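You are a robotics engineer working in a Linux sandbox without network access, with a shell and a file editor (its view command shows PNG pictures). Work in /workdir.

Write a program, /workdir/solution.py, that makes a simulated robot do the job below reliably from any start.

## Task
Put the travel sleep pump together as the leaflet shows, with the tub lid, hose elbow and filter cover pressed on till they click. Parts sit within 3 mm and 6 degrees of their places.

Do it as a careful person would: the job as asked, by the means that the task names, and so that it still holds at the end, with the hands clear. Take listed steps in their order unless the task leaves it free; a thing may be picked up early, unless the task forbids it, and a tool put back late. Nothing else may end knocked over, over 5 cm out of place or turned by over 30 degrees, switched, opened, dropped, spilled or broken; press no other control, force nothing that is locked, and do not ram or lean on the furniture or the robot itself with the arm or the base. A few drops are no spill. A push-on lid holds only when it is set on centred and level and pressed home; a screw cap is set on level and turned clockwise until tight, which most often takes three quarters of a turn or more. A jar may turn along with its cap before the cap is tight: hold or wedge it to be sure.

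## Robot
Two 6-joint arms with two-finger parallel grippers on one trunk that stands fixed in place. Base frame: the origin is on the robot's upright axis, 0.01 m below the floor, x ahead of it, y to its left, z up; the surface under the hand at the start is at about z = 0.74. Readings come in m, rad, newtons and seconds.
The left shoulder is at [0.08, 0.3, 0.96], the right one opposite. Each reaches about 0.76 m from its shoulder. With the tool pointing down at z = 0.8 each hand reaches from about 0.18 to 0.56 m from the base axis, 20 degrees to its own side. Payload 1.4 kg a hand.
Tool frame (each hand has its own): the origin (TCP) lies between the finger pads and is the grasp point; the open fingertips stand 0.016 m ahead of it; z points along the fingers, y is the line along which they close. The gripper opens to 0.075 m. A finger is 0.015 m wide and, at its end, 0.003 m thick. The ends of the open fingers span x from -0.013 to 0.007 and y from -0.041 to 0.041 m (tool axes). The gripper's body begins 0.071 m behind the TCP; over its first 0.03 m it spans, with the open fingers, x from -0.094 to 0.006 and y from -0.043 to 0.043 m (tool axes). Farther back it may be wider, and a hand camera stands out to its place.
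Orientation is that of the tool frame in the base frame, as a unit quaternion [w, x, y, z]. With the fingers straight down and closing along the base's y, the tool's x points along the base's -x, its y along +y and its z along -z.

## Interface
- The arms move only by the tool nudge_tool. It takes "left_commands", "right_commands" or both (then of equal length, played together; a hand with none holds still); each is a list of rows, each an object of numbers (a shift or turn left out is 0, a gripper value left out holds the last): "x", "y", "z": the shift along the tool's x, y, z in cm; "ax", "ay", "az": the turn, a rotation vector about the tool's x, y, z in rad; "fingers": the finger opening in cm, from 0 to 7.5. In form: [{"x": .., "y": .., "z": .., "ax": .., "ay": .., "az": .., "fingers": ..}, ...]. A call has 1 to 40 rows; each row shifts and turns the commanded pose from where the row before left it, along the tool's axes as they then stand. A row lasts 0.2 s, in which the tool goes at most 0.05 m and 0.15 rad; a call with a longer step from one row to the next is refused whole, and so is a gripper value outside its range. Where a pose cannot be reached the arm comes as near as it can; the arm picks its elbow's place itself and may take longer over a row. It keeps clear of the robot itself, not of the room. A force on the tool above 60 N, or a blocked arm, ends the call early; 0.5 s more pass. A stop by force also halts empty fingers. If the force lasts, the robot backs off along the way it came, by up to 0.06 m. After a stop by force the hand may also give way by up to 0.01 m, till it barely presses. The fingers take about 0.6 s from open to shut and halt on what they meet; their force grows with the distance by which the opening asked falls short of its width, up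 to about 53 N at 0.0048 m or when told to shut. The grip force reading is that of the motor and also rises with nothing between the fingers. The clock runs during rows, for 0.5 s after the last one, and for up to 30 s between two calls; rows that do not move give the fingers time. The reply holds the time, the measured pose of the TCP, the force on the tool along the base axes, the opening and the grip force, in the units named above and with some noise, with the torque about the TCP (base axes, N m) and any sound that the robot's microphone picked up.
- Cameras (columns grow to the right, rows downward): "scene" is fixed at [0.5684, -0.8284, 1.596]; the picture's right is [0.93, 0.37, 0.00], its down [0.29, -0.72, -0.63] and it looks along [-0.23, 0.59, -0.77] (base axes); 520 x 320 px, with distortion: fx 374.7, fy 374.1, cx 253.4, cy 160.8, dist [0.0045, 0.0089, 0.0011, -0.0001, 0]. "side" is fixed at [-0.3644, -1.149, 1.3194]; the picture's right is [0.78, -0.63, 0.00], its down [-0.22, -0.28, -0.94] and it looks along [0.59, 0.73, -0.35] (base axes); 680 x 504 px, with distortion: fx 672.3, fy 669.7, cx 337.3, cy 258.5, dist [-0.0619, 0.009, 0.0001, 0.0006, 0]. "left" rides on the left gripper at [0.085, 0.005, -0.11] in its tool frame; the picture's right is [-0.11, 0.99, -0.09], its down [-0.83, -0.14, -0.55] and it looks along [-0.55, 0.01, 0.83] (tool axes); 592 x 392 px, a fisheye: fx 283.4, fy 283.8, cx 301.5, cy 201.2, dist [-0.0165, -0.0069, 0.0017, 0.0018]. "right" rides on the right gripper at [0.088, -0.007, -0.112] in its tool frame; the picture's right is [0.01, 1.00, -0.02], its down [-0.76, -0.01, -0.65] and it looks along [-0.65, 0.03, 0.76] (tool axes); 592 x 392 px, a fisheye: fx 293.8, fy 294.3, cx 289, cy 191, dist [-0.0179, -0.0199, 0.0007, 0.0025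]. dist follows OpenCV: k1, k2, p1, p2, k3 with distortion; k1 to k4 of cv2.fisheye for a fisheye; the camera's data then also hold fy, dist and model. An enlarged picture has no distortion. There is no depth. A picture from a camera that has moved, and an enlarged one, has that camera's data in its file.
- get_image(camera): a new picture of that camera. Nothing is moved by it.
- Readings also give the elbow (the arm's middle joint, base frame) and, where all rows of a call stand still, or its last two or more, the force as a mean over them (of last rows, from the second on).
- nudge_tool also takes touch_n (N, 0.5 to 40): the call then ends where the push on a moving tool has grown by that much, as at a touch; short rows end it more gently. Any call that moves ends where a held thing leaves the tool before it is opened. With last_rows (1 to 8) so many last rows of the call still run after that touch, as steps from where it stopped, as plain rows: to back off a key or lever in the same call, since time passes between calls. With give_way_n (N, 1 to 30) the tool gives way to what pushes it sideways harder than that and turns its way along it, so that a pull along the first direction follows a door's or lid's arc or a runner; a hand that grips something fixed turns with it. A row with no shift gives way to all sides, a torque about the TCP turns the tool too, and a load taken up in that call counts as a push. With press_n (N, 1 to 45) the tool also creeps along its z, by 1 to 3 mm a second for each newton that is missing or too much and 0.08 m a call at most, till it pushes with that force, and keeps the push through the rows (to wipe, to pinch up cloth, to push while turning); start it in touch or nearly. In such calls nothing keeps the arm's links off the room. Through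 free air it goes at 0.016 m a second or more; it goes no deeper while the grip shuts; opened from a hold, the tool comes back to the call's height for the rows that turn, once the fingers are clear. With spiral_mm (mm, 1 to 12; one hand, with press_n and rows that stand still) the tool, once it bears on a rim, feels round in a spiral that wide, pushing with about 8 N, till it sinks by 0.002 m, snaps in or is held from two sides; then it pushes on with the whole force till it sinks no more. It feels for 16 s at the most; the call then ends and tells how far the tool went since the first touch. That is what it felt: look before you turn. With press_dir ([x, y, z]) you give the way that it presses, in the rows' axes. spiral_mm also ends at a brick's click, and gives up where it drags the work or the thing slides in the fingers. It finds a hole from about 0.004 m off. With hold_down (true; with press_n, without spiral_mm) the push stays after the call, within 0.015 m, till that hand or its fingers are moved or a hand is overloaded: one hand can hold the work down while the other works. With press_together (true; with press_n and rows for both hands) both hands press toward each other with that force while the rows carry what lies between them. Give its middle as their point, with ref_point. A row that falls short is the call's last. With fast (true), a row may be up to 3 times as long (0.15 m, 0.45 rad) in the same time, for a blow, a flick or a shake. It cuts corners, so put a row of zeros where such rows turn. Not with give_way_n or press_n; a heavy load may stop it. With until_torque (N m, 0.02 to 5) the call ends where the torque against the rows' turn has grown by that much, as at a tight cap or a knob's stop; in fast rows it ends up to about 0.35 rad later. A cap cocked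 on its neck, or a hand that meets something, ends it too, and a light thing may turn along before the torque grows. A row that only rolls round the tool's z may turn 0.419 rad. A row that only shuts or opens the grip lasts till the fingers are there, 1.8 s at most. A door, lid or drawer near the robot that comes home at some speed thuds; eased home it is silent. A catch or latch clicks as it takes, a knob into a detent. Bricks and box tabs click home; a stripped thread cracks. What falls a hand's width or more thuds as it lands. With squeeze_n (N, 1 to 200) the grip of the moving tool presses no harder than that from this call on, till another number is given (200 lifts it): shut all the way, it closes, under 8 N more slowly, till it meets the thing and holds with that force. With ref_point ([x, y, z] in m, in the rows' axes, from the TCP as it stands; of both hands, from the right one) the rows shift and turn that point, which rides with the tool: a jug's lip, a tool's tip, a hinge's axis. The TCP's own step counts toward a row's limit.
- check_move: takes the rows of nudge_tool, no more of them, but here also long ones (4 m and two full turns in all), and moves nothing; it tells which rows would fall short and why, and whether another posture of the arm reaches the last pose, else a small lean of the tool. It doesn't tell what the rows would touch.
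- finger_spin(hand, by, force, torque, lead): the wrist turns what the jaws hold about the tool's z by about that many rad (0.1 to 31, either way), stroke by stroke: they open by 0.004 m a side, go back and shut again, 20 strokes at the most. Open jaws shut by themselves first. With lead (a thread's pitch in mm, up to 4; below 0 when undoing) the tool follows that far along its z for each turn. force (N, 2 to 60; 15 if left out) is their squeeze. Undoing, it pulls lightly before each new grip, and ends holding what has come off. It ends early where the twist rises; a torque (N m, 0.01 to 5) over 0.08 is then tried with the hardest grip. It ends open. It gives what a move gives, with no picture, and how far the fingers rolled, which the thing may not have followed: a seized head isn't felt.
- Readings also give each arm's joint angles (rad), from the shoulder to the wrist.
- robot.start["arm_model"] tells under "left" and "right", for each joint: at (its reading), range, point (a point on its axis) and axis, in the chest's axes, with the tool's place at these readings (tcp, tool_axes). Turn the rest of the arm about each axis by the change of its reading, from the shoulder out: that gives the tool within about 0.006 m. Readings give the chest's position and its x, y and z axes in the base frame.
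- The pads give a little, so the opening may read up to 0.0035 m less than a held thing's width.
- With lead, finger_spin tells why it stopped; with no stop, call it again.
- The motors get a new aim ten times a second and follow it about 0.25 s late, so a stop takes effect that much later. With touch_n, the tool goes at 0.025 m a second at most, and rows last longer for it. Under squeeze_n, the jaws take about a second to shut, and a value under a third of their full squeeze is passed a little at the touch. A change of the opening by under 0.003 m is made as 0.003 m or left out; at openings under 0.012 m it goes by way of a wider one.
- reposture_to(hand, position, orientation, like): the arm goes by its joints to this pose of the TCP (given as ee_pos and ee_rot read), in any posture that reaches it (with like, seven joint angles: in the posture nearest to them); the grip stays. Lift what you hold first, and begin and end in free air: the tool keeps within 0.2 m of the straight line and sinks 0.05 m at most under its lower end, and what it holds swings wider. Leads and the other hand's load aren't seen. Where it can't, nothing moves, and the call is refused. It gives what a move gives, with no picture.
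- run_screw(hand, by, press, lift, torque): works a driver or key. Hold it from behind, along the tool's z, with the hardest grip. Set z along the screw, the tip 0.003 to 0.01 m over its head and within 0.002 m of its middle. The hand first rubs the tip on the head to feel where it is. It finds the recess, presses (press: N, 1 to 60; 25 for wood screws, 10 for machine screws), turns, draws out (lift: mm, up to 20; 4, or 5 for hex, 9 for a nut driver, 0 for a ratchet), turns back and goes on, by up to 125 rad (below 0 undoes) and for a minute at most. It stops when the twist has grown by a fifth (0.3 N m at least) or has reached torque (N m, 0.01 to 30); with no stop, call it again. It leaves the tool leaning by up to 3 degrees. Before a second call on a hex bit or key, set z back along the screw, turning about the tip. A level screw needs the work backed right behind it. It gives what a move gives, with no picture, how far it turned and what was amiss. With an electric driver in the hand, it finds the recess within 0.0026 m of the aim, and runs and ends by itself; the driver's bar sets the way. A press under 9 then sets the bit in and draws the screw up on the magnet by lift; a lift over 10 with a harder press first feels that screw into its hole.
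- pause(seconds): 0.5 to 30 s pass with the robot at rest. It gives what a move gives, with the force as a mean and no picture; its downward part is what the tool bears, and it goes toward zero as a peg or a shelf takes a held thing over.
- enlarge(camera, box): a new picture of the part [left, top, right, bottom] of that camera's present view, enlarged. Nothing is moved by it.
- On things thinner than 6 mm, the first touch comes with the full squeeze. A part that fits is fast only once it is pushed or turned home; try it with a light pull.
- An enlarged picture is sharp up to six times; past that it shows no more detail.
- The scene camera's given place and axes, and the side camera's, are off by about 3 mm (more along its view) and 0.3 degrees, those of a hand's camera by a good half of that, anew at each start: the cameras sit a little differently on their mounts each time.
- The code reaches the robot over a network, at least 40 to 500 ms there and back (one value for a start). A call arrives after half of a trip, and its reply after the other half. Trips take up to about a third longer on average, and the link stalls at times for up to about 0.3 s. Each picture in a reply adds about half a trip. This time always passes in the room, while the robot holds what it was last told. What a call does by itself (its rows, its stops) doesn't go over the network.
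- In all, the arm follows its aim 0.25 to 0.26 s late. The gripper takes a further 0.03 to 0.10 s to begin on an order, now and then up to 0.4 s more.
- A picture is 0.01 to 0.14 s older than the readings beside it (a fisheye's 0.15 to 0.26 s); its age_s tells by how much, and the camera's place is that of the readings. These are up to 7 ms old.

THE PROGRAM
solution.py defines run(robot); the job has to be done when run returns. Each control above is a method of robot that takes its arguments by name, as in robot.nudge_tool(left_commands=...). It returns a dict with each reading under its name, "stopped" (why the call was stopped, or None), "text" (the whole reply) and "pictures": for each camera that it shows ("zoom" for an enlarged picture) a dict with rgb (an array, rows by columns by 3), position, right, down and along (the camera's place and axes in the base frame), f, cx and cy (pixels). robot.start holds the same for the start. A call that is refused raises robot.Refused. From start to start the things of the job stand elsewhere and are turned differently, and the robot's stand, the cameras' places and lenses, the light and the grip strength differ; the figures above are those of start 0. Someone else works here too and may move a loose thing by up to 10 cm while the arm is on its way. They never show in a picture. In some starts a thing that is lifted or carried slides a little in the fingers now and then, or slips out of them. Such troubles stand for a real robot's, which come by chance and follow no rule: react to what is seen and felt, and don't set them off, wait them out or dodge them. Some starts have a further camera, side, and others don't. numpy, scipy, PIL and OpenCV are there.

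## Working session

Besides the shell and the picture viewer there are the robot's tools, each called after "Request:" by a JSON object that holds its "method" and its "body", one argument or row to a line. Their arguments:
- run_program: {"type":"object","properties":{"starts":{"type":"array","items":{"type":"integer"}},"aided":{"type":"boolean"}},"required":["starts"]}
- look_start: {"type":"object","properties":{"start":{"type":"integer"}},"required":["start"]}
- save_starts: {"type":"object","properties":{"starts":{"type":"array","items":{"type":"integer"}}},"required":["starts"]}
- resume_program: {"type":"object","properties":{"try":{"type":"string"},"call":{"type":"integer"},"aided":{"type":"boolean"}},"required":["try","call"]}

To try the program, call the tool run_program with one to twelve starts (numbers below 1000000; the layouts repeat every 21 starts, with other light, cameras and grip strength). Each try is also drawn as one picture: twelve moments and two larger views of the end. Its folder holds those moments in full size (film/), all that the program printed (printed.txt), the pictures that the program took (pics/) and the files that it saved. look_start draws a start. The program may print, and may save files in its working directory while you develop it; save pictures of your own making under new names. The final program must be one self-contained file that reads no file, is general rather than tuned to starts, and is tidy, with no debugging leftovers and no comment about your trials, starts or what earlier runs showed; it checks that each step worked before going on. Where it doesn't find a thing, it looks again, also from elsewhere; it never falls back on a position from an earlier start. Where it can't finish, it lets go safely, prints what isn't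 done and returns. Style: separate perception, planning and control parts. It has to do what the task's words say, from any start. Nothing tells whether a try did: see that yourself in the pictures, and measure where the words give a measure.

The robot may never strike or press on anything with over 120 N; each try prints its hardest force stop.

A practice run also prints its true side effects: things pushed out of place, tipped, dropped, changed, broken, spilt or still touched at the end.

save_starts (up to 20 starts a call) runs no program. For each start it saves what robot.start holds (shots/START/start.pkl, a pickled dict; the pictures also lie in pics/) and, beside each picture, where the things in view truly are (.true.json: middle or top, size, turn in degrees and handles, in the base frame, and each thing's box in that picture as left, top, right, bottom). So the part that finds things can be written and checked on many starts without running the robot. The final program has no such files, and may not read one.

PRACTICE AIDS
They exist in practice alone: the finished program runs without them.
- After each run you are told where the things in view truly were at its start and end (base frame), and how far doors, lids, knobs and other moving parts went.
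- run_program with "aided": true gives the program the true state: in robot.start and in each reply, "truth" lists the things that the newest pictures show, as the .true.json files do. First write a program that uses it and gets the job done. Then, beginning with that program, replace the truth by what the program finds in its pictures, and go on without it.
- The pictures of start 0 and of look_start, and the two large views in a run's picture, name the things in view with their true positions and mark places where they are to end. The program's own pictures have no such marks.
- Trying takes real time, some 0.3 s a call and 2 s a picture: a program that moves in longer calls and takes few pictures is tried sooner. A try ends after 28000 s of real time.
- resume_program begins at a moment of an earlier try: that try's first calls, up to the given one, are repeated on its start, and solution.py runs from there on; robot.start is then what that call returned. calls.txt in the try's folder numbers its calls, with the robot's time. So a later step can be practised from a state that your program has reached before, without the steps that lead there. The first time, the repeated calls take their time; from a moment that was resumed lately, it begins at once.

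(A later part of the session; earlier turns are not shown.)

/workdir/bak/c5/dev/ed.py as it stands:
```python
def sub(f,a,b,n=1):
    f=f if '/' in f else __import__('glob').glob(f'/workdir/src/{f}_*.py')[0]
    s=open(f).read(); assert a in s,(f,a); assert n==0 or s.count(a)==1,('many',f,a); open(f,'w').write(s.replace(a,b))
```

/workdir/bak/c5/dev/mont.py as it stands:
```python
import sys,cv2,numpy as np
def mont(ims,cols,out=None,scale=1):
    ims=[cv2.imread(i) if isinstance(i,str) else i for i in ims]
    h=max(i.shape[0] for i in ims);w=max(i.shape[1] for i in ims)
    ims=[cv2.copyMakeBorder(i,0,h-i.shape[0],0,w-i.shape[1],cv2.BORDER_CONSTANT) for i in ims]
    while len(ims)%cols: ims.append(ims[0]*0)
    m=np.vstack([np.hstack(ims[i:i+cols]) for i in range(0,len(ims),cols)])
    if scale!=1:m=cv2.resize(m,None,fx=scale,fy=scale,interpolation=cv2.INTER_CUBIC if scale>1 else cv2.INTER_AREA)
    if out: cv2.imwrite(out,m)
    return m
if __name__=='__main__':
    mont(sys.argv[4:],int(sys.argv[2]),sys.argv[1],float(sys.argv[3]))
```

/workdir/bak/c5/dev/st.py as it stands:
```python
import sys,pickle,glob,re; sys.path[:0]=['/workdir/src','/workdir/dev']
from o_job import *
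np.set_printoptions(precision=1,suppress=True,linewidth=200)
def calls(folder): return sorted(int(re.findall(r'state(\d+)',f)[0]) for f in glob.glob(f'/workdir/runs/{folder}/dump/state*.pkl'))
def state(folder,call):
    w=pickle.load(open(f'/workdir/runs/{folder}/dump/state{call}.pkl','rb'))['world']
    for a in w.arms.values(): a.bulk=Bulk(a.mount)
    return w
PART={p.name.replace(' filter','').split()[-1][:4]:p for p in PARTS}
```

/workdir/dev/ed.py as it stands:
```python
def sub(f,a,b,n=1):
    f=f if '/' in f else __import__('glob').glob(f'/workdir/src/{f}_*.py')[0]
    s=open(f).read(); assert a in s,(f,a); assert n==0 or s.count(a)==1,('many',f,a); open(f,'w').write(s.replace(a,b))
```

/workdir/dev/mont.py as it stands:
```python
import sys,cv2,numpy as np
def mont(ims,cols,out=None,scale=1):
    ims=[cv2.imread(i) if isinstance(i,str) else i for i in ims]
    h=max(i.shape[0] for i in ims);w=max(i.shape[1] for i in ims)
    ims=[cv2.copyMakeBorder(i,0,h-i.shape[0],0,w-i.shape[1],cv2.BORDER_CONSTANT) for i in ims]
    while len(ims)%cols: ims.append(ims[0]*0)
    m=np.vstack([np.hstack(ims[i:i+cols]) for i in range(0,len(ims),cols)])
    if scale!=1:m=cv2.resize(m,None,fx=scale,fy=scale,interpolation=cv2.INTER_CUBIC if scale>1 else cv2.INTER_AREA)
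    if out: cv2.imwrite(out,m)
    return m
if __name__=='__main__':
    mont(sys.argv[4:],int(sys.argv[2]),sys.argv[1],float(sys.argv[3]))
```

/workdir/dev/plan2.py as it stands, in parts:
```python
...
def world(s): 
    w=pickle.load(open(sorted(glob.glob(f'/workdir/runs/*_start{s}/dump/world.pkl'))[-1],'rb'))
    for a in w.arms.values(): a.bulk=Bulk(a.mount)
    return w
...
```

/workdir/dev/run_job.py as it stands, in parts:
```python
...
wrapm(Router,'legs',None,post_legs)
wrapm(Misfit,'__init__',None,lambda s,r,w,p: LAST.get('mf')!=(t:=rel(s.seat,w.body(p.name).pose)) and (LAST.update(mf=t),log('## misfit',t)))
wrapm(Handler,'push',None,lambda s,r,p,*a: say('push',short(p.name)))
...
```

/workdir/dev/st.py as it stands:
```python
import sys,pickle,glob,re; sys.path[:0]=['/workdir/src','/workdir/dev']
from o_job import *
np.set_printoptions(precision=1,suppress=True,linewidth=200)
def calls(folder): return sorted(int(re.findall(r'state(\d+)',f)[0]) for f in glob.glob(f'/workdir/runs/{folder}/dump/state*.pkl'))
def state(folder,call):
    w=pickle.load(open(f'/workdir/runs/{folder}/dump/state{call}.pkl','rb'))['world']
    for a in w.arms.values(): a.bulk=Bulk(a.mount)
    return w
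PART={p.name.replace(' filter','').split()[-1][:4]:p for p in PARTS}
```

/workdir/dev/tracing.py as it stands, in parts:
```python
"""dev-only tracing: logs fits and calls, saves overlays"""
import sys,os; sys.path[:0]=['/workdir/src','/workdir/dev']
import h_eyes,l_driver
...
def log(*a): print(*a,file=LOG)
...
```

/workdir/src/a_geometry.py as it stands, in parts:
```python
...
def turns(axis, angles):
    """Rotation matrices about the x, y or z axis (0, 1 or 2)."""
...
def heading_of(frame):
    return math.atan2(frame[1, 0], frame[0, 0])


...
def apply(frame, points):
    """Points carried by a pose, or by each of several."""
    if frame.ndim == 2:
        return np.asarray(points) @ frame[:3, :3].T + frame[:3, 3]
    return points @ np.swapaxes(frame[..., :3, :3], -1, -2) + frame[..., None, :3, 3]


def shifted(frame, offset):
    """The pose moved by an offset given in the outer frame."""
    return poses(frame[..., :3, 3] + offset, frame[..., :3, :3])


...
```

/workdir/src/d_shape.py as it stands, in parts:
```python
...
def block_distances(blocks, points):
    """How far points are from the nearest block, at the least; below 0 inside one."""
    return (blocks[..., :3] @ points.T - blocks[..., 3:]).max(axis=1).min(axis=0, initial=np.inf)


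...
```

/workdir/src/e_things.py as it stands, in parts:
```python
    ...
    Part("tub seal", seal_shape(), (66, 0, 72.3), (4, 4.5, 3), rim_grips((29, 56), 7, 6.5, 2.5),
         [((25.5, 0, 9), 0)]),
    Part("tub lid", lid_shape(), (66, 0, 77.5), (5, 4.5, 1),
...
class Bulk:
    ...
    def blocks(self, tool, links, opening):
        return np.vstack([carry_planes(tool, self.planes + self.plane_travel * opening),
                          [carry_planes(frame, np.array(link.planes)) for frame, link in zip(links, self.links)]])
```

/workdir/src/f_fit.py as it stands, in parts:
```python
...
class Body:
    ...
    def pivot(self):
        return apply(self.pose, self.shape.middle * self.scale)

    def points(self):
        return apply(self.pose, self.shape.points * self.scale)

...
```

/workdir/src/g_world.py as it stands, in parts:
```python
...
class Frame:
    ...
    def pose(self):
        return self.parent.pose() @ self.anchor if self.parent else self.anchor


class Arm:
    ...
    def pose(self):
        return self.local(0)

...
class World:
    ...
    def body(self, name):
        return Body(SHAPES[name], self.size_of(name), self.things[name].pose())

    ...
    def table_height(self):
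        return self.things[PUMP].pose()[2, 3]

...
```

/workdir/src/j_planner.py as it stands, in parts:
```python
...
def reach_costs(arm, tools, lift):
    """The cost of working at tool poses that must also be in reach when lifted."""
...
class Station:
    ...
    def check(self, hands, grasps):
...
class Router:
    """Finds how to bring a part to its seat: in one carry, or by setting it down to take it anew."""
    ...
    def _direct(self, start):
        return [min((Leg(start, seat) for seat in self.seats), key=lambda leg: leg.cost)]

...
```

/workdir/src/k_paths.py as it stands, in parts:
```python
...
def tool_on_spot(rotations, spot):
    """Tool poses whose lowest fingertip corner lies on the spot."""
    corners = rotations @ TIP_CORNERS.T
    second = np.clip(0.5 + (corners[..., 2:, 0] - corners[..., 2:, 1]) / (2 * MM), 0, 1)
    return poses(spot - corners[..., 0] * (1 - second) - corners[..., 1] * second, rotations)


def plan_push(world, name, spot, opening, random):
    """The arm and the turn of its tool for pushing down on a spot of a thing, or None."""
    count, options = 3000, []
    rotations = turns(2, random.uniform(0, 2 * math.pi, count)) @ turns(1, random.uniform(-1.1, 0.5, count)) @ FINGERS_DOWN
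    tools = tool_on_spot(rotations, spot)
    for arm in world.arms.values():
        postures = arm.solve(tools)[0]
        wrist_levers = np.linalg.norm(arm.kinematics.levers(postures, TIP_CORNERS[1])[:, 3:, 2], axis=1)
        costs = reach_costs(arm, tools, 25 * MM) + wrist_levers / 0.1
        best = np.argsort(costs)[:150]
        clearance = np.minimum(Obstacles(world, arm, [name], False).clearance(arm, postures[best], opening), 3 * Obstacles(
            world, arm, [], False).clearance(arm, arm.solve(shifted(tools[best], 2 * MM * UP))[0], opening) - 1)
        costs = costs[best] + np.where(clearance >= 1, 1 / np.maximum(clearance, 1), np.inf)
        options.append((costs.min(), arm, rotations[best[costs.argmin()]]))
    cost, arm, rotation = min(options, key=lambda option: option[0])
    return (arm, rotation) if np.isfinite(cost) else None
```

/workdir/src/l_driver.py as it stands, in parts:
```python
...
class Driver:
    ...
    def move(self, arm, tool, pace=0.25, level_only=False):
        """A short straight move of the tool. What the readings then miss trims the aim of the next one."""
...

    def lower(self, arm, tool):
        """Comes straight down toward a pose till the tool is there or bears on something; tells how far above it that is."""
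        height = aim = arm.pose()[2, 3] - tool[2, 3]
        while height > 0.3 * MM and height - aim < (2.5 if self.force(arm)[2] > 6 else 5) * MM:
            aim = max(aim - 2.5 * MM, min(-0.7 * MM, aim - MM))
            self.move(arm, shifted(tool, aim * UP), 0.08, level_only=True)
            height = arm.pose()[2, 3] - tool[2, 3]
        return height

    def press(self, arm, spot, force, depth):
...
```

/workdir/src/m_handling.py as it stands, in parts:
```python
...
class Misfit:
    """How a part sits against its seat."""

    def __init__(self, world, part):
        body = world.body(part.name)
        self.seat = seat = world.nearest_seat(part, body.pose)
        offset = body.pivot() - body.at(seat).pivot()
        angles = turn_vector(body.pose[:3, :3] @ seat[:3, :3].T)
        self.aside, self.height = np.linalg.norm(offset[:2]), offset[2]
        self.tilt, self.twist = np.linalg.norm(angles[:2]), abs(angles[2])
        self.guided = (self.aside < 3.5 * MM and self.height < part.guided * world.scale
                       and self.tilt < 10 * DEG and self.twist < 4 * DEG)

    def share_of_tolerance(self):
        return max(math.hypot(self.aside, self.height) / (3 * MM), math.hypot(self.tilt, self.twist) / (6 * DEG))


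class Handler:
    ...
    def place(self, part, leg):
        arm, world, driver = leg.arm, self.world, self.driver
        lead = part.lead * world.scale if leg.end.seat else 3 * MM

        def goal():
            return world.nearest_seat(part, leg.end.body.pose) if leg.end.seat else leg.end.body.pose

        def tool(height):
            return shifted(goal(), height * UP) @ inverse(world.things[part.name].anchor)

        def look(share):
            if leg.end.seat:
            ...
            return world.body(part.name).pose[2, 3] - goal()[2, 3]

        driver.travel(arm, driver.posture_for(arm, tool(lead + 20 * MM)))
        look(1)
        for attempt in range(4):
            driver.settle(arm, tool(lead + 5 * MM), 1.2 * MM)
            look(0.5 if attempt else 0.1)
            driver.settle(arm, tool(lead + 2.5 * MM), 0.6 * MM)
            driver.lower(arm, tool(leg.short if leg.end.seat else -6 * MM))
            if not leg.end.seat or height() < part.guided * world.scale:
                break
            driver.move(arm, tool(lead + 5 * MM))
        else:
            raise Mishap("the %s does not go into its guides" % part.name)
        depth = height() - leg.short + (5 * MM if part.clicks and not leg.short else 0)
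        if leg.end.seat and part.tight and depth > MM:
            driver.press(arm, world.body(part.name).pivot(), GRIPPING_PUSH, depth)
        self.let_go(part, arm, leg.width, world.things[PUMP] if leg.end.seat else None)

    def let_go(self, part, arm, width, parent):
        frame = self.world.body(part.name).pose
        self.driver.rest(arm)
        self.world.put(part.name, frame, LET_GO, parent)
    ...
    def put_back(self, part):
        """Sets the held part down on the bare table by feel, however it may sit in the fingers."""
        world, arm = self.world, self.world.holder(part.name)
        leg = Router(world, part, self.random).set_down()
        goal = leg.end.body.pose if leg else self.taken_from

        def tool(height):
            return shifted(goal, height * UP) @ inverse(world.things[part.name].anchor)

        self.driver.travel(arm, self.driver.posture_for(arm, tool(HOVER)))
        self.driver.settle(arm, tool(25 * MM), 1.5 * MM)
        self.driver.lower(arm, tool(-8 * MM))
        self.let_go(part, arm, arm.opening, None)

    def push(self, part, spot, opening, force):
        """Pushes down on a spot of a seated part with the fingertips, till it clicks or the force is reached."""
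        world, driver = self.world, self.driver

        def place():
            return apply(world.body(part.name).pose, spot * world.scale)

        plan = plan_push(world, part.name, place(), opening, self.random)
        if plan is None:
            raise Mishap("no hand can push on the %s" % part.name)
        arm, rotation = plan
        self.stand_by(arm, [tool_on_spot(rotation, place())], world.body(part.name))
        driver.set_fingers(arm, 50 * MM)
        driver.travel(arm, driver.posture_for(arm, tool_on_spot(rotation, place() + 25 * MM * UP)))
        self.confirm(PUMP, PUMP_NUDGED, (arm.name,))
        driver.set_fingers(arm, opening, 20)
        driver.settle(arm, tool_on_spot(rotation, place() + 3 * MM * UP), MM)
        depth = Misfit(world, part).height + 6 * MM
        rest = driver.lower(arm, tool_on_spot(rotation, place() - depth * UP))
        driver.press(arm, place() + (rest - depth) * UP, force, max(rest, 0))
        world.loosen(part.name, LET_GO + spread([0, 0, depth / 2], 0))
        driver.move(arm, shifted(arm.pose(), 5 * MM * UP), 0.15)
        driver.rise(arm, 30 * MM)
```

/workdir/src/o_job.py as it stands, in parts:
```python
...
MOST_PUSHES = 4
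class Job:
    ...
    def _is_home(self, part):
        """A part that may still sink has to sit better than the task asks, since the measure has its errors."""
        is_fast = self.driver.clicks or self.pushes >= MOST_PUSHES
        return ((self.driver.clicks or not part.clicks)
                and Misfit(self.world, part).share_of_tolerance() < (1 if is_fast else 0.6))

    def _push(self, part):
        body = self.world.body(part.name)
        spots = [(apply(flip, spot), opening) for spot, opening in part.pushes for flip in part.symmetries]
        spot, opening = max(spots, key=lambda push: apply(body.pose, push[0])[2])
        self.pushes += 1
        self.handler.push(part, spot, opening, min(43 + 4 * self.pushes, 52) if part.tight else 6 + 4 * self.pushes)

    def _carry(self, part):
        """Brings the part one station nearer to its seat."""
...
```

```bash
cd /workdir && cat > /tmp/e.py <<'EOF'
import sys; sys.path.insert(0,'/workdir/dev')
from ed import sub
sub('l','''    def lower(self, arm, tool):
        """Comes straight down toward a pose till the tool is there or bears on something; tells how far above it that is."""
        height = aim = arm.pose()[2, 3] - tool[2, 3]
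        while height > 0.3 * MM and height - aim < (2.5 if self.force(arm)[2] > 6 else 5) * MM:
            aim = max(aim - 2.5 * MM, min(-0.7 * MM, aim - MM))
            self.move(arm, shifted(tool, aim * UP), 0.08, level_only=True)
            height = arm.pose()[2, 3] - tool[2, 3]
        return height
''','''    def lower(self, arm, tool, rim=np.inf):
        """Comes down toward a pose till the tool is there or bears on something; tells how far above it that is.

        Where it bears on something higher than `rim`, it feels round in a spiral for the way in."""
        height = aim = arm.pose()[2, 3] - tool[2, 3]
        free_trim, aside = self.trims[arm], np.zeros(3)
        spiral = [turns(2, 1.1 * step)[:, 0] * (0.7 + 0.12 * step) * MM for step in range(12)]
        while height > 0.3 * MM:
            if height - aim < 1.5 * MM:
                free_trim = self.trims[arm]
            if height - aim < (2.5 if self.force(arm)[2] > 6 else 4.5) * MM:
                aim = max(aim - 2.5 * MM, height - 5.5 * MM, min(-0.7 * MM, aim - MM))
            elif height > rim and spiral:
                aside = spiral.pop(0)
            else:
                self.trims[arm] = free_trim     # a leaning hand slides outward as it bears down
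                self.move(arm, shifted(tool, (height - MM) * UP + aside), 0.08, level_only=True)
                break
            self.move(arm, shifted(tool, aim * UP + aside), 0.08, level_only=True)
            height = arm.pose()[2, 3] - tool[2, 3]
        return height
''')
sub('m','''            driver.lower(arm, tool(leg.short if leg.end.seat else -6 * MM))
            if not leg.end.seat or height() < part.guided * world.scale:
                break
''','''            if driver.lower(arm, tool(lowest), guided - lowest) < guided - lowest:
                break
''')
sub('m','''        lead = part.lead * world.scale if leg.end.seat else 3 * MM
''','''        lead, guided, lowest = 3 * MM, np.inf, -6 * MM
        if leg.end.seat:
            lead, guided, lowest = part.lead * world.scale, part.guided * world.scale, leg.short
''')
sub('m','''        self.let_go(part, arm, leg.width, world.things[PUMP] if leg.end.seat else None)

    def let_go(self, part, arm, width, parent):
        frame = self.world.body(part.name).pose
''','''        fall = 0 if part.tight else leg.short
        self.let_go(part, arm, leg.width, world.things[PUMP] if leg.end.seat else None, fall)

    def let_go(self, part, arm, width, parent=None, fall=0.0):
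        frame = shifted(self.world.body(part.name).pose, -fall * UP)
''')
sub('m','self.let_go(part, arm, arm.opening, None)','self.let_go(part, arm, arm.opening)')
sub('m','''        self.aside, self.height = np.linalg.norm(offset[:2]), offset[2]
        self.tilt, self.twist = np.linalg.norm(angles[:2]), abs(angles[2])
        self.guided = (self.aside < 3.5 * MM and self.height < part.guided * world.scale
                       and self.tilt < 10 * DEG and self.twist < 4 * DEG)

    def share_of_tolerance(self):
        return max(math.hypot(self.aside, self.height) / (3 * MM), math.hypot(self.tilt, self.twist) / (6 * DEG))
''','''        self.proud = (body.points() - body.at(seat).points())[:, 2].max()
        self.guided = (np.linalg.norm(offset[:2]) < 3.5 * MM and offset[2] < part.guided * world.scale
                       and np.linalg.norm(angles[:2]) < 10 * DEG and abs(angles[2]) < 5 * DEG)
''')
sub('m','''    """How a part sits against its seat."""''','''    """How a part sits: whether it is within its guides, and how far it stands proud of its seat at the most."""''')
sub('m','depth = Misfit(world, part).height + 6 * MM','depth = Misfit(world, part).proud + 6 * MM')
sub('o','''        """A part that may still sink has to sit better than the task asks, since the measure has its errors."""
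        is_fast = self.driver.clicks or self.pushes >= MOST_PUSHES
        return ((self.driver.clicks or not part.clicks)
                and Misfit(self.world, part).share_of_tolerance() < (1 if is_fast else 0.6))
''','''        """A part that may still sink has to sit better than the task asks, since the measure has its errors."""
        misfit, is_fast = Misfit(self.world, part), self.driver.clicks or self.pushes >= MOST_PUSHES
        return (self.driver.clicks or not part.clicks) and misfit.guided and misfit.proud < (3 if is_fast else 1.8) * MM
''')
sub('o','''        spots = [(apply(flip, spot), opening) for spot, opening in part.pushes for flip in part.symmetries]
        spot, opening = max(spots, key=lambda push: apply(body.pose, push[0])[2])
        self.pushes += 1
        self.handler.push(part, spot, opening, min(43 + 4 * self.pushes, 52) if part.tight else 6 + 4 * self.pushes)
''','''        spots = [(apply(flip, spot), opening) for spot, opening in part.pushes for flip in part.symmetries]
        spot, opening = max(spots, key=lambda push: apply(body.pose, push[0])[2])
        self.pushes += 1
        force = min(43 + 4 * self.pushes, 52) if part.tight else 12 + 6 * self.pushes
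        self.handler.push(part, spot, opening * self.world.scale, force)
''')
sub('e','''         [((25.5, 0, 9), 0)]),''','''         [((0, 0, 9), 49), ((0, 52.5, 8), 0)]),''')
sub('k','''    tools = tool_on_spot(rotations, spot)
    for arm in world.arms.values():
''','''    tools = tool_on_spot(rotations, spot)
    tips = [spot + side * opening / 2 * rotations[..., 1] - 2.5 * MM * UP for side in (1, -1)]
    off_part = np.maximum(*(block_distances(world.body(name).blocks(), tip) for tip in tips)) / MM
    for arm in world.arms.values():
''')
sub('k','''        costs = reach_costs(arm, tools, 25 * MM) + wrist_levers / 0.1
''','''        costs = reach_costs(arm, tools, 25 * MM) + wrist_levers / 0.1 + 2 * off_part
''')
sub('/workdir/dev/run_job.py',"log('## misfit',t)","log('## misfit',t,'p%.1f'%(s.proud*1e3))")
EOF
python /tmp/e.py && cat dev/plan3.py; ls runs/022_*; cd dev && python -c "import run_job" ; rm -rf trace.txt joints.txt ov dump
```

```text
from plan2 import *
import collections,cProfile,pstats
for arg in sys.argv[1:]:
    s,k=arg.split(':'); w=world(int(s))
    for p in PARTS:
        if k in p.name: break
        w.put(p.name,w.seats(p)[0],spread(.001,.01),w.things[PUMP])
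    R=Router(w,p,np.random.default_rng(0)); B=w.body(p.name).pose; print(arg,len(R.grasps.tools),'y',B[:3,1],'z',B[:3,2],'h',w.body(p.name).pivot()[2]-w.table_height())
    for nm,st in [('start',Station(w,p,R.grasps,B))]+[('seat',x) for x in R.seats]:
        h,g=np.nonzero(np.isfinite(st.costs)); n0=len(g); i=np.random.permutation(n0)[:1500]; h,g=h[i],g[i]
        for j in range(0,len(g),100): st.check(h[j:j+100],g[j:j+100])
        ok=np.isfinite(st.costs[h,g]); c=collections.Counter((HANDS[a][0],round(R.grasps.widths[b]*1e3),int(round(tilt(st.body.pose@R.grasps.tools[b]),-1))) for a,b in zip(h[ok],g[ok]))
        print(' ',nm,n0,'ok %.2f'%ok.mean(),' '.join(f'{a}{b}/{t}:{n}' for (a,b,t),n in sorted(c.items())) if nm=='start' else '')
    cProfile.run('R.legs()','/tmp/p'); pstats.Stats('/tmp/p').sort_stats('cumtime').print_stats('src',13)
runs/022_start23:
calls.txt
dump
film
film.png
ov
pics
printed.txt
solution.py
trace.txt

runs/022_start24:
calls.txt
dump
film
film.png
ov
pics
printed.txt
solution.py
trace.txt

runs/022_start28:
calls.txt
dump
film
film.png
ov
pics
printed.txt
solution.py
trace.txt

runs/022_start29:
calls.txt
dump
film
film.png
ov
pics
printed.txt
solution.py
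trace.txt

runs/022_start30:
calls.txt
dump
film
film.png
ov
pics
printed.txt
solution.py
trace.txt

runs/022_start31:
calls.txt
dump
film
film.png
ov
pics
printed.txt
solution.py
trace.txt

runs/022_start35:
calls.txt
dump
film
film.png
ov
pics
printed.txt
solution.py
trace.txt

runs/022_start38:
calls.txt
dump
film
film.png
ov
pics
printed.txt
solution.py
trace.txt
```

Request:
{"method": "run_program", "body": {
  "starts": [49,51,52,53]
}}

```text
start 49: the program ran to its end; ended at 948 s after 396 calls; force stops 0; side effects: none; picture: runs/030_start49/film.png
truly, at the start (base frame, m): travel sleep pump middle [0.542, -0.111, 0.765], turned -32.0 degrees; water tub middle [0.38, -0.462, 0.757], turned -65.0 degrees; baffle middle [0.573, -0.375, 0.753], turned -160.0 degrees; tub seal middle [0.437, -0.364, 0.741], turned 36.0 degrees; pleated filter middle [0.467, 0.095, 0.743], turned -176.0 degrees; coarse filter middle [0.629, 0.205, 0.743], turned -121.0 degrees; tub lid middle [0.546, -0.495, 0.754], turned -70.0 degrees; hose elbow middle [0.671, 0.109, 0.741], turned -77.0 degrees; filter cover middle [0.443, 0.179, 0.745], turned -10.0 degrees; parts board middle [0.506, -0.419, 0.732], turned -103.0 degrees; parts board middle [0.562, 0.138, 0.73], turned -90.0 degrees
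truly, at the end (base frame, m): travel sleep pump middle [0.542, -0.111, 0.765], turned -32.0 degrees; water tub middle [0.593, -0.144, 0.764], turned -32.0 degrees; baffle middle [0.594, -0.143, 0.764], turned 148.0 degrees; tub seal middle [0.593, -0.143, 0.793], turned 148.0 degrees; pleated filter middle [0.467, 0.095, 0.743], turned -176.0 degrees; coarse filter middle [0.629, 0.205, 0.743], turned -121.0 degrees; tub lid middle [0.593, -0.144, 0.807], turned -32.0 degrees; hose elbow middle [0.671, 0.109, 0.741], turned -77.0 degrees; filter cover middle [0.443, 0.179, 0.745], turned -10.0 degrees; parts board middle [0.506, -0.419, 0.732], turned -103.0 degrees; parts board middle [0.562, 0.138, 0.73], turned -90.0 degrees
Stopped, since no hand can bring the hose elbow to its seat. Not done: hose elbow, pleated filter, coarse filter, filter cover.
push seal; elbox0; ! [323] no hand can bring the hose elbow to its seat; elbox0; ! [329] no hand can bring the hose elbow to its seat; elbox0; ! [336] no hand can bring the hose elbow to its seat; elbox0; ! [340] no hand can bring the hose elbow to its seat; elbox0; ! [346] no hand can bring the hose elbow to its seat; elbox0; ! [350] no hand can bring the hose elbow to its seat; elbox0; ! [355] no hand can bring the hose elbow to its seat; elbox0; ! [361] no hand can bring the hose elbow to its seat; elbox0; ! [366] no hand can bring the hose elbow to its seat; elbox0; ! [370] no hand can bring the hose elbow to its seat; elbox0; ! [376] no hand can bring the hose elbow to its seat; elbox0; ! [382] no hand can bring the hose elbow to its seat; elbox0; ! [389] no hand can bring the hose elbow to its seat; elbox0
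cpu 420 mem 403 calls 396

start 51: the program ran to its end; ended at 1283 s after 567 calls; force stops 0; side effects: none; picture: runs/030_start51/film.png
truly, at the start (base frame, m): travel sleep pump middle [0.494, 0.084, 0.766], turned -100.0 degrees; water tub middle [0.465, -0.338, 0.754], turned 68.0 degrees; baffle middle [0.501, 0.294, 0.753], turned 41.0 degrees; tub seal middle [0.618, 0.279, 0.741], turned -90.0 degrees; pleated filter middle [0.616, -0.128, 0.743], turned 20.0 degrees; coarse filter middle [0.619, 0.2, 0.726], turned 145.0 degrees; tub lid middle [0.499, 0.378, 0.754], turned 127.0 degrees; hose elbow middle [0.673, -0.237, 0.741], turned 79.0 degrees; filter cover middle [0.546, -0.251, 0.745], turned 29.0 degrees; parts board middle [0.559, 0.321, 0.732], turned 87.0 degrees
truly, at the end (base frame, m): travel sleep pump middle [0.494, 0.084, 0.766], turned -100.0 degrees; water tub middle [0.483, 0.022, 0.765], turned 80.0 degrees; baffle middle [0.483, 0.022, 0.764], turned -100.0 degrees; tub seal middle [0.482, 0.022, 0.794], turned -100.0 degrees; pleated filter middle [0.524, 0.122, 0.813], turned 80.0 degrees; coarse filter middle [0.619, 0.2, 0.726], turned 145.0 degrees; tub lid middle [0.483, 0.022, 0.808], turned 80.0 degrees; hose elbow middle [0.492, 0.02, 0.831], turned -101.0 degrees; filter cover middle [0.546, -0.251, 0.745], turned 29.0 degrees; parts board middle [0.559, 0.321, 0.732], turned 87.0 degrees
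Stopped, since no hand can bring the coarse filter to its seat. Not done: coarse filter, filter cover.
elbox2; push elbo; coarx0; ! [485] no hand can bring the coarse filter to its seat; coarx0; ! [491] no hand can bring the coarse filter to its seat; coarx0; ! [496] no hand can bring the coarse filter to its seat; coarx0; ! [502] no hand can bring the coarse filter to its seat; coarx0; ! [508] no hand can bring the coarse filter to its seat; coarx0; ! [515] no hand can bring the coarse filter to its seat; coarx0; ! [520] no hand can bring the coarse filter to its seat; coarx0; ! [527] no hand can bring the coarse filter to its seat; coarx0; ! [532] no hand can bring the coarse filter to its seat; coarx0; ! [539] no hand can bring the coarse filter to its seat; coarx0; ! [544] no hand can bring the coarse filter to its seat; coarx0; ! [551] no hand can bring the coarse filter to its seat; coarx0; ! [556] no hand can bring the coarse filter to its seat; coarx0
cpu 533 mem 413 calls 567

start 52: the program ran to its end; ended at 652 s after 336 calls; force stops 0; side effects: none; picture: runs/030_start52/film.png
truly, at the start (base frame, m): travel sleep pump middle [0.453, -0.012, 0.764], turned 140.0 degrees; water tub middle [0.357, -0.359, 0.754], turned 105.0 degrees; baffle middle [0.498, 0.151, 0.751], turned 101.0 degrees; tub seal middle [0.628, 0.121, 0.739], turned 74.0 degrees; pleated filter middle [0.563, -0.245, 0.742], turned -90.0 degrees; coarse filter middle [0.391, -0.281, 0.742], turned -67.0 degrees; tub lid middle [0.528, 0.245, 0.752], turned -61.0 degrees; hose elbow middle [0.615, -0.243, 0.738], turned 24.0 degrees; filter cover middle [0.452, -0.332, 0.743], turned -42.0 degrees; parts board middle [0.585, 0.179, 0.73], turned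 74.0 degrees; parts board middle [0.491, -0.282, 0.729], turned 90.0 degrees
truly, at the end (base frame, m): travel sleep pump middle [0.453, -0.012, 0.764], turned 140.0 degrees; water tub middle [0.407, 0.027, 0.763], turned 140.0 degrees; baffle middle [0.407, 0.027, 0.762], turned 140.0 degrees; tub seal middle [0.406, 0.027, 0.791], turned -40.0 degrees; pleated filter middle [0.563, -0.245, 0.742], turned -90.0 degrees; coarse filter middle [0.391, -0.281, 0.742], turned -67.0 degrees; tub lid middle [0.407, 0.027, 0.806], turned -40.0 degrees; hose elbow middle [0.372, 0.197, 0.732], turned 86.0 degrees; filter cover middle [0.452, -0.332, 0.743], turned -42.0 degrees; parts board middle [0.585, 0.179, 0.73], turned 74.0 degrees; parts board middle [0.491, -0.282, 0.729], turned 90.0 degrees
Stopped, since no way is free for the left arm. Not done: hose elbow, pleated filter, coarse filter, filter cover.
push seal; elbox2; ! [296] no way is free for the left arm; elbox2; ! [297] no way is free for the left arm; elbox2; ! [332] no way is free for the left arm; ! [333] no way is free for the left arm; ! [334] no way is free for the left arm; ! [334] no way is free for the left arm; ! [334] no way is free for the left arm; ! [334] no way is free for the left arm; ! [334] no way is free for the left arm; ! [334] no way is free for the left arm; ! [334] no way is free for the left arm; ! [334] no way is free for the left arm
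cpu 269 mem 366 calls 336

start 53: the program ran to its end; ended at 897 s after 606 calls; force stops 0; side effects: none; picture: runs/030_start53/film.png
truly, at the start (base frame, m): travel sleep pump middle [0.57, 0.076, 0.768], turned -47.0 degrees; water tub middle [0.444, -0.292, 0.76], turned -99.0 degrees; baffle middle [0.509, -0.103, 0.755], turned 97.0 degrees; tub seal middle [0.405, -0.186, 0.743], turned 147.0 degrees; pleated filter middle [0.41, 0.234, 0.746], turned -79.0 degrees; coarse filter middle [0.471, 0.438, 0.738], turned -17.0 degrees; tub lid middle [0.556, -0.199, 0.757], turned -39.0 degrees; hose elbow middle [0.42, 0.307, 0.744], turned 43.0 degrees; filter cover middle [0.624, 0.324, 0.744], turned 66.0 degrees; parts board middle [0.483, 0.291, 0.733], turned -79.0 degrees; parts board middle [0.474, -0.184, 0.735], turned -59.0 degrees
truly, at the end (base frame, m): travel sleep pump middle [0.569, 0.076, 0.768], turned -47.0 degrees; water tub middle [0.611, 0.031, 0.767], turned -48.0 degrees; baffle middle [0.611, 0.031, 0.766], turned 132.0 degrees; tub seal middle [0.611, 0.031, 0.795], turned 133.0 degrees; pleated filter middle [0.557, 0.122, 0.814], turned -47.0 degrees; coarse filter middle [0.567, 0.13, 0.814], turned -47.0 degrees; tub lid middle [0.611, 0.031, 0.81], turned -47.0 degrees; hose elbow middle [0.618, 0.038, 0.832], turned -48.0 degrees; filter cover middle [0.563, 0.127, 0.816], turned 132.0 degrees; parts board middle [0.483, 0.291, 0.733], turned -79.0 degrees; parts board middle [0.474, -0.184, 0.735], turned -59.0 degrees
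The pump is put together.
push seal; elbox2; push coar
cpu 100 mem 376 calls 606
```

```bash
cd /workdir; cat > dev/why.py <<'EOF'
from st import *
import collections,time
def tilt(T): return math.degrees(math.acos(min(1,-T[2,2])))*(1 if T[2,0]<0 else -1)
def census(nm,st,R,n=2500):
    h,g=np.nonzero(np.isfinite(st.costs)); n0=len(g); i=np.random.permutation(n0)[:n]; h,g=h[i],g[i]
    key=lambda a,b:(HANDS[a][0],round(R.grasps.widths[b]*1e3),int(round(tilt(st.body.pose@R.grasps.tools[b]),-1)))
    c0=collections.Counter(key(a,b) for a,b in zip(h,g))
    for j in range(0,len(g),100): st.check(h[j:j+100],g[j:j+100])
    ok=np.isfinite(st.costs[h,g]); c=collections.Counter(key(a,b) for a,b in zip(h[ok],g[ok]))
    print(' ',nm,n0,'ok %.2f'%ok.mean(),' '.join(f'{a}{b}/{t}:{c[a,b,t]}of{n}' for (a,b,t),n in sorted(c0.items()) if c[a,b,t] or nm=='start'))
if __name__=='__main__':
    f,c,k=sys.argv[1:4]; c=int(c); c=min(calls(f),key=lambda x:abs(x-c)); w=state(f,c); p=PART[k]
    R=Router(w,p,np.random.default_rng(0)); B=w.body(p.name).pose
    np.set_printoptions(precision=3)
    print(c,len(R.grasps.tools),'y',B[:3,1],'z',B[:3,2],'piv',w.body(p.name).pivot()-w.table_height()*UP, 'leaflet',w.body(LEAFLET).pose[:2,3],heading_of(w.body(LEAFLET).pose)/DEG)
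    for nm,st in [('start',R.start)]+[('seat',x) for x in R.seats]: census(nm,st,R)
EOF
export OPENBLAS_NUM_THREADS=1; cd dev; python why.py 030_start49 329 elbo; python why.py 030_start51 491 coar | cut -c1-900; grep -B8 "call 329" ../runs/030_start49/trace.txt | cut -c1-100;  grep -B8 "call 491" ../runs/030_start51/trace.txt | cut -c1-100
```

```text
329 17554 y [ 0.226 -0.97  -0.092] z [0.974 0.226 0.009] piv [0.67  0.109 0.02 ] leaflet [ 0.691 -0.155] -5.840641899476902
  start 6745 ok 0.01 l20/-90:0of177 l20/-80:0of44 l20/70:0of9 l20/80:0of21 l20/90:0of238 l25/-90:0of354 l25/-80:0of111 l25/-70:0of35 l25/40:0of17 l25/50:0of40 l25/60:0of93 l25/70:0of150 l25/80:0of186 l25/90:0of496 l25/100:0of11 l44/40:6of15 l44/50:12of48 l44/60:2of67 l44/70:0of49 l44/80:0of66 l44/90:0of69 l44/100:0of3 r25/-90:0of9 r25/-80:0of48 r25/-70:0of6 r25/70:0of13 r25/80:0of42 r25/90:0of49 r44/70:0of2 r44/80:0of24 r44/90:0of8
  seat 7487 ok 0.27 l44/50:33of33 l44/60:47of64 r20/30:4of7 r20/40:9of23 r25/-80:3of17 r25/-70:4of19 r25/-60:3of26 r25/-50:6of23 r25/-40:14of24 r25/-30:11of14 r25/-20:13of14 r25/20:2of14 r25/30:38of77 r25/40:53of105 r25/50:49of96 r25/60:45of117 r25/70:56of122 r25/80:61of127 r25/90:24of65 r44/30:29of33 r44/40:69of75 r44/50:53of57 r44/60:39of53
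491 42683 y [-0.008 -0.005  1.   ] z [0.564 0.826 0.009] piv [0.617 0.202 0.004] leaflet [0.742 0.044] 4.088210829762851
  start 7186 ok 0.00 l10/-90:0of226 l10/90:0of591 l42/-80:0of56 l42/-70:0of117 l42/-60:0of128 l42/-50:0of111 l42/-40:0of125 l42/-30:0of139 l42/-20:0of112 l42/-10:0of90 l42/0:0of5 l42/20:0of5 l42/30:0of103 l42/40:0of114 l42/50:0of127 l42/60:0of120 l42/70:0of103 l42/80:0of110 l42/90:0of83 r42/70:0of3 r42/80:0of21 r42/90:0of11
  seat 11965 ok 0.02 l42/10:11of57 l42/20:12of62 l42/30:3of62 l42/40:11of67 l42/50:4of74 l42/60:3of76 r42/60:2of63
  seat 11683 ok 0.03 l10/0:2of148 l42/10:15of69 l42/20:23of84 l42/30:11of83 l42/40:13of74 l42/50:8of75 l42/60:1of64 l42/70:1of72 r42/60:3of73 r42/70:1of78
  seat 11637 ok 0.03 l10/0:1of125 l42/10:8of51 l42/20:25of82 l42/30:18of76 l42/40:9of61 l42/50:3of57 l42/60:2of69 l42/70:1of64 r42/60:3of66 r42/70:1of67
  seat 11683 ok 0.03 l42/10:17of73 l42/20:20of72 l42/30:8of63 l42/40:11of94 l42/50:4of79 l42/60:1of63 l42/70:1of83 r42/60:1of63
## route elbo 
## ! [323] no hand can bring the hose elbow to its seat
t479 r rise<back_off z167.8 e(-1 -1 -2) F(-3 -1 -2) o74.9 
t485 l travel<view z161.8 e(-0 -0 0) F(3 -0 0) o74.9 
  fit108 left pump sup 0.77 shown 0.48 [-0.2 -0.8 -0.3|-0.1 -0.1 -0.1] r0.15 c1.00 
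  fit109 left hose elbow sup 0.77 shown 0.75 [-0.9 0.1 1.7|-1.0 1.4 -0.7] r0.19 c0.72 
t492 l travel<view z348.4 e(-1 0 -1) F(3 -2 1) o74.9 
  fit110 left hose elbow sup 0.76 shown 0.83 [1.1 -0.5 -0.2|0.4 0.2 0.2] r0.22 c0.92 
== step hose elbow call 329 cpu 101
## route coar 
## ! [485] no hand can bring the coarse filter to its seat
t759 r rise<back_off z171.1 e(0 1 -1) F(0 -0 -1) o75.1 
t762 l travel<view z136.4 e(-2 1 -2) F(6 1 0) o75.1 
  fit150 left coarse filter sup 0.89 shown 1.00 [-6.3 -1.3 3.6|-0.2 1.0 0.1] r0.32 c0.70 
t768 l travel<view z148.3 e(-1 2 0) F(1 -2 1) o75.1 
  fit151 left pump sup 0.77 shown 0.37 [-3.1 1.7 -1.6|0.2 0.4 -0.0] r0.23 c1.00 
  fit152 left coarse filter sup 0.83 shown 1.00 [1.2 0.1 1.2|-0.1 -0.6 0.4] r0.23 c0.71 
== step coarse filter call 491 cpu 176
```

```bash
cd /workdir && python dev/mont.py view/a.jpg 3 .8 runs/030_start49/ov/{109,110}.jpg $(ls runs/030_start49/film/*|sed -n 12p) runs/030_start51/ov/{150,152}.jpg $(ls runs/030_start51/film/*|sed -n 12p)
```

```text
(no output)
```

View /workdir/view/a.jpg

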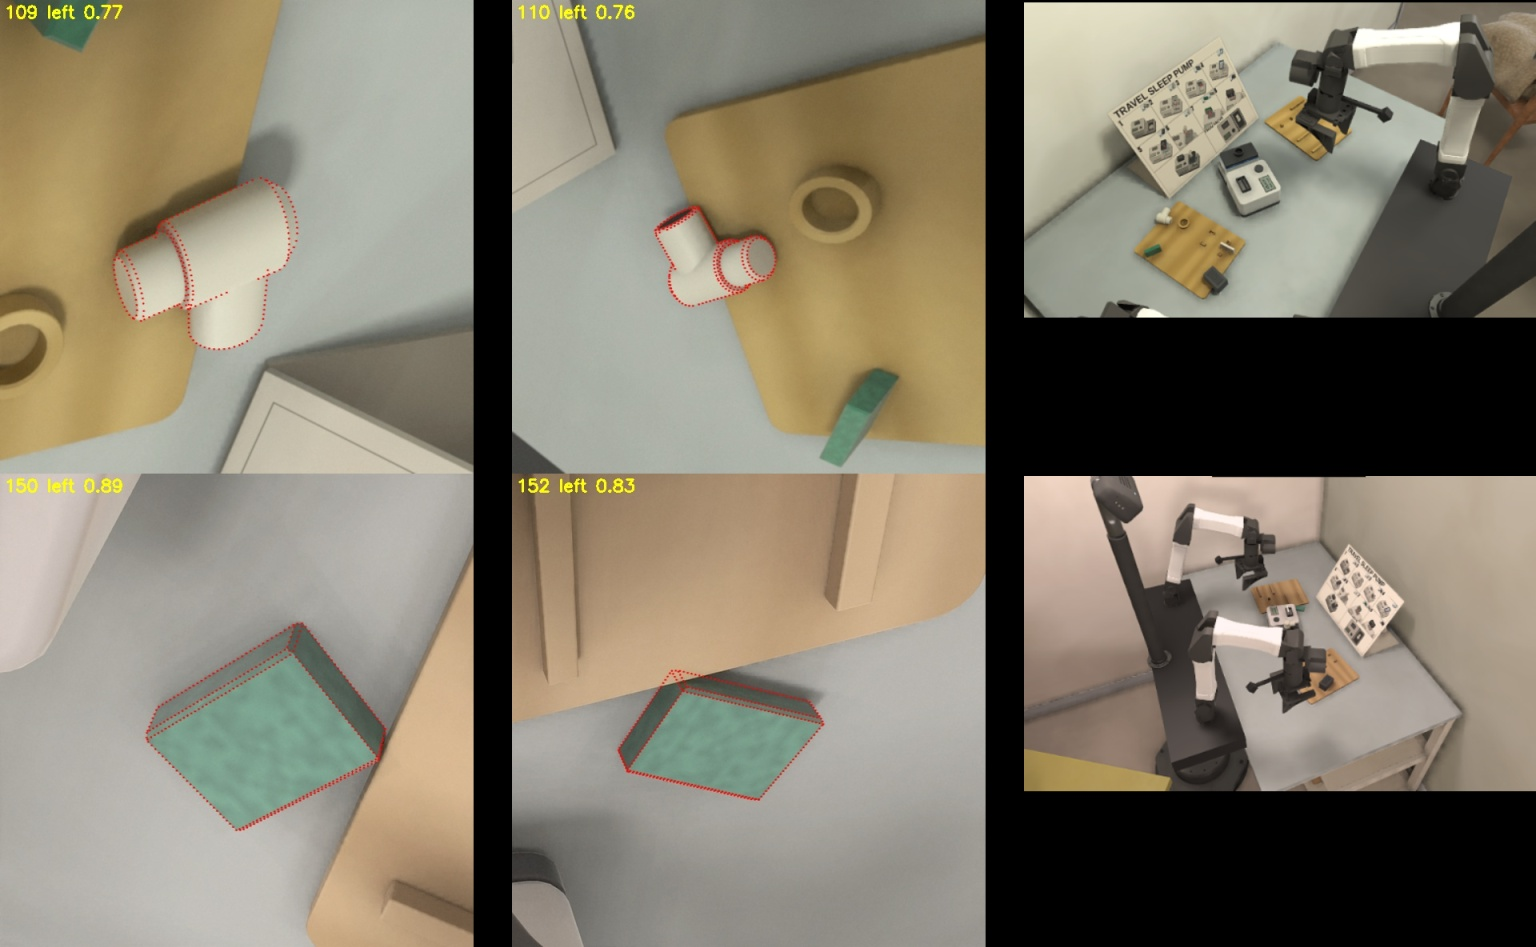

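```bash
cd /workdir/dev && export OPENBLAS_NUM_THREADS=1; cat > /tmp/a.py <<'EOF'
import sys; sys.path.insert(0,'/workdir/dev')
from why import *
w=state('030_start49',329); p=PART['elbo']; R=Router(w,p,np.random.default_rng(0))
np.set_printoptions(precision=2)
print([(r[0][2].round(2),round(r[2],2)) for r in p.rests])
rows=collections.defaultdict(str)
for st in R.stops:
    B=st.body.pose; a=Leg(R.start,st).cost; b=R._direct(st)[0].cost
    rows[tuple(st.body.pivot()[:2].round(1)),tuple(B[2,:3].round(1))]+=' %s/%s'%tuple('-' if np.isinf(x) else '%.0f'%x for x in (a,b))
for k,v in rows.items(): print(np.array(k[0]),np.array(k[1]),v)
EOF
python /tmp/a.py; grep -B22 -m1 "\[296\]" ../runs/030_start52/trace.txt | grep -v fit | cut -c1-120;  grep -B8 -A8 -m1 "\[332\]" ../runs/030_start52/trace.txt | grep -v fit | cut -c1-120
```

```text
[(array([ 1.  , -0.08,  0.  ]), np.float64(0.39)), (array([-1.  , -0.08,  0.  ]), np.float64(0.39)), (array([0., 0., 1.]), np.float64(0.23)), (array([-0.,  0., -1.]), np.float64(0.23)), (array([0.13, 0.99, 0.  ]), np.float64(0.07)), (array([-0., -1.,  0.]), np.float64(0.07)), (array([ 0.08, -0.65,  0.76]), np.float64(0.05))]
[0.3 0.2] [ 1.  -0.1  0. ]  -/- -/- -/- 5/- 5/- 6/- 6/- 5/- 5/- -/- -/- -/-
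[0.3 0.2] [-1.  -0.1  0. ]  -/- -/3 -/3 -/3 -/- -/- -/- -/4 -/3 -/3 -/- -/-
[0.3 0.2] [0. 0. 1.]  -/2 -/2 -/2 -/2 -/3 -/- -/- -/- -/- -/3 -/2 -/2
[ 0.3 -0. ] [ 1.  -0.1  0. ]  -/- -/- 5/- 5/- 6/- 6/- -/- -/- -/- -/- -/- -/-
[ 0.3 -0. ] [-1.  -0.1  0. ]  -/5 -/3 -/3 -/5 -/4 -/- -/- -/- -/4 -/- -/3 -/-
[ 0.3 -0. ] [0. 0. 1.]  -/2 -/2 -/2 -/2 -/2 -/4 -/3 -/4 -/3 -/3 -/4 -/2
[ 0.4 -0.2] [ 1.  -0.1  0. ]  -/- -/- -/- 5/- 5/- 5/- 5/- -/- -/- -/- -/- -/-
[ 0.4 -0.2] [-1.  -0.1  0. ]  -/- -/- -/- -/3 -/3 -/- -/- -/- -/4 -/4 -/3 -/4
[ 0.4 -0.2] [0. 0. 1.]  -/2 -/2 -/2 -/2 -/4 -/5 -/3 -/2 -/2 -/2 -/2 -/2
t424 l lower<place z97.1 e(-1 1 2) F(-0 0 1) o52.9 seat[0.7 0.3 0.4|0.0 -0.1 -0.1]
t425 l lower<place z96.4 e(-2 1 2) F(-1 1 4) o52.9 seat[0.7 0.5 -0.3|0.2 -0.2 -0.2]
t427 l press<place z95.1 e(1 -4 7) F(1 0 11) o52.9 seat[1.3 0.0 -1.5|-0.1 -0.5 -0.1]
t428 l press<place z94.2 e(0 -7 9) F(3 -2 15) o52.9 seat[1.8 0.0 -2.5|-0.2 -0.3 0.1]
t429 l press<place z93.6 e(-4 -4 10) F(-0 1 19) o52.9 seat[1.3 -1.0 -3.0|-0.1 -0.3 0.2]
t431 l press<place z93.1 e(-3 -8 13) F(1 -0 22) o52.9 seat[1.6 -0.9 -3.5|-0.1 -0.5 0.4]
t432 l press<place z91.6 e(-4 -9 15) F(1 -1 23) o52.9 seat[2.3 -1.3 -5.0|-0.3 -0.6 0.3] heard: snap
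t435 l press<place z96.0 e(-0 0 0) F(1 -1 -1) o52.9 seat[0.1 0.1 -0.6|0.0 -0.1 0.2]
t436 l rest<let_go z96.0 e(-0 0 -0) F(0 -0 -0) o52.9 seat[0.2 0.2 -0.7|-0.0 -0.2 0.2]
t437 l set_fingers<let_go z95.9 e(0 0 -0) F(-0 -0 -0) o59.9 
t440 l rise<let_go z138.8 e(-0 1 -2) F(1 -1 -2) o59.9 
== step tub lid call 290 cpu 73
t441 l set_fingers<inspect z140.8 e(0 0 -0) F(-1 2 -1) o74.9 
## HOME tub lid
== step hose elbow call 296 cpu 73
## route elbo R20(29,36)5.5+L44(-36,54)4.4 short 0.0 tcp [ 8.8 20.4 28.7]
## ! [296] no way is free for the left arm
t586 r lower<place z20.1 e(0 2 4) F(-5 -8 5) o19.5 
t588 r lower<place z19.6 e(0 2 5) F(-0 -1 8) o19.5 
t590 r lower<place z20.8 e(1 1 3) F(-1 -4 3) o19.5 
t590 r rest<let_go z21.5 e(-0 0 1) F(-2 -4 1) o19.5 
t592 r set_fingers<let_go z21.5 e(-0 0 1) F(-1 -1 1) o26.5 
t595 r rise<let_go z63.2 e(0 0 -3) F(-0 -0 -1) o26.5 
== step hose elbow call 332 cpu 209
## route elbo R44(52,-38)4.1 short 0.0 tcp [ 6.2  9.5 40.8]
## ! [332] no way is free for the left arm
t604 r rise<back_off z166.5 e(0 0 -4) F(2 3 -1) o26.5 
== step hose elbow call 333 cpu 214
## route elbo R44(52,-38)4.1 short 0.0 tcp [ 6.5  9.5 39.5]
## ! [333] no way is free for the left arm
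t612 r rise<back_off z183.7 e(-1 -1 -3) F(4 8 2) o26.5 
== step hose elbow call 334 cpu 219
## route elbo R44(53,-37)4.3 short 0.0 tcp [ 6.4  9.5 34.4]
## ! [334] no way is free for the left arm
```

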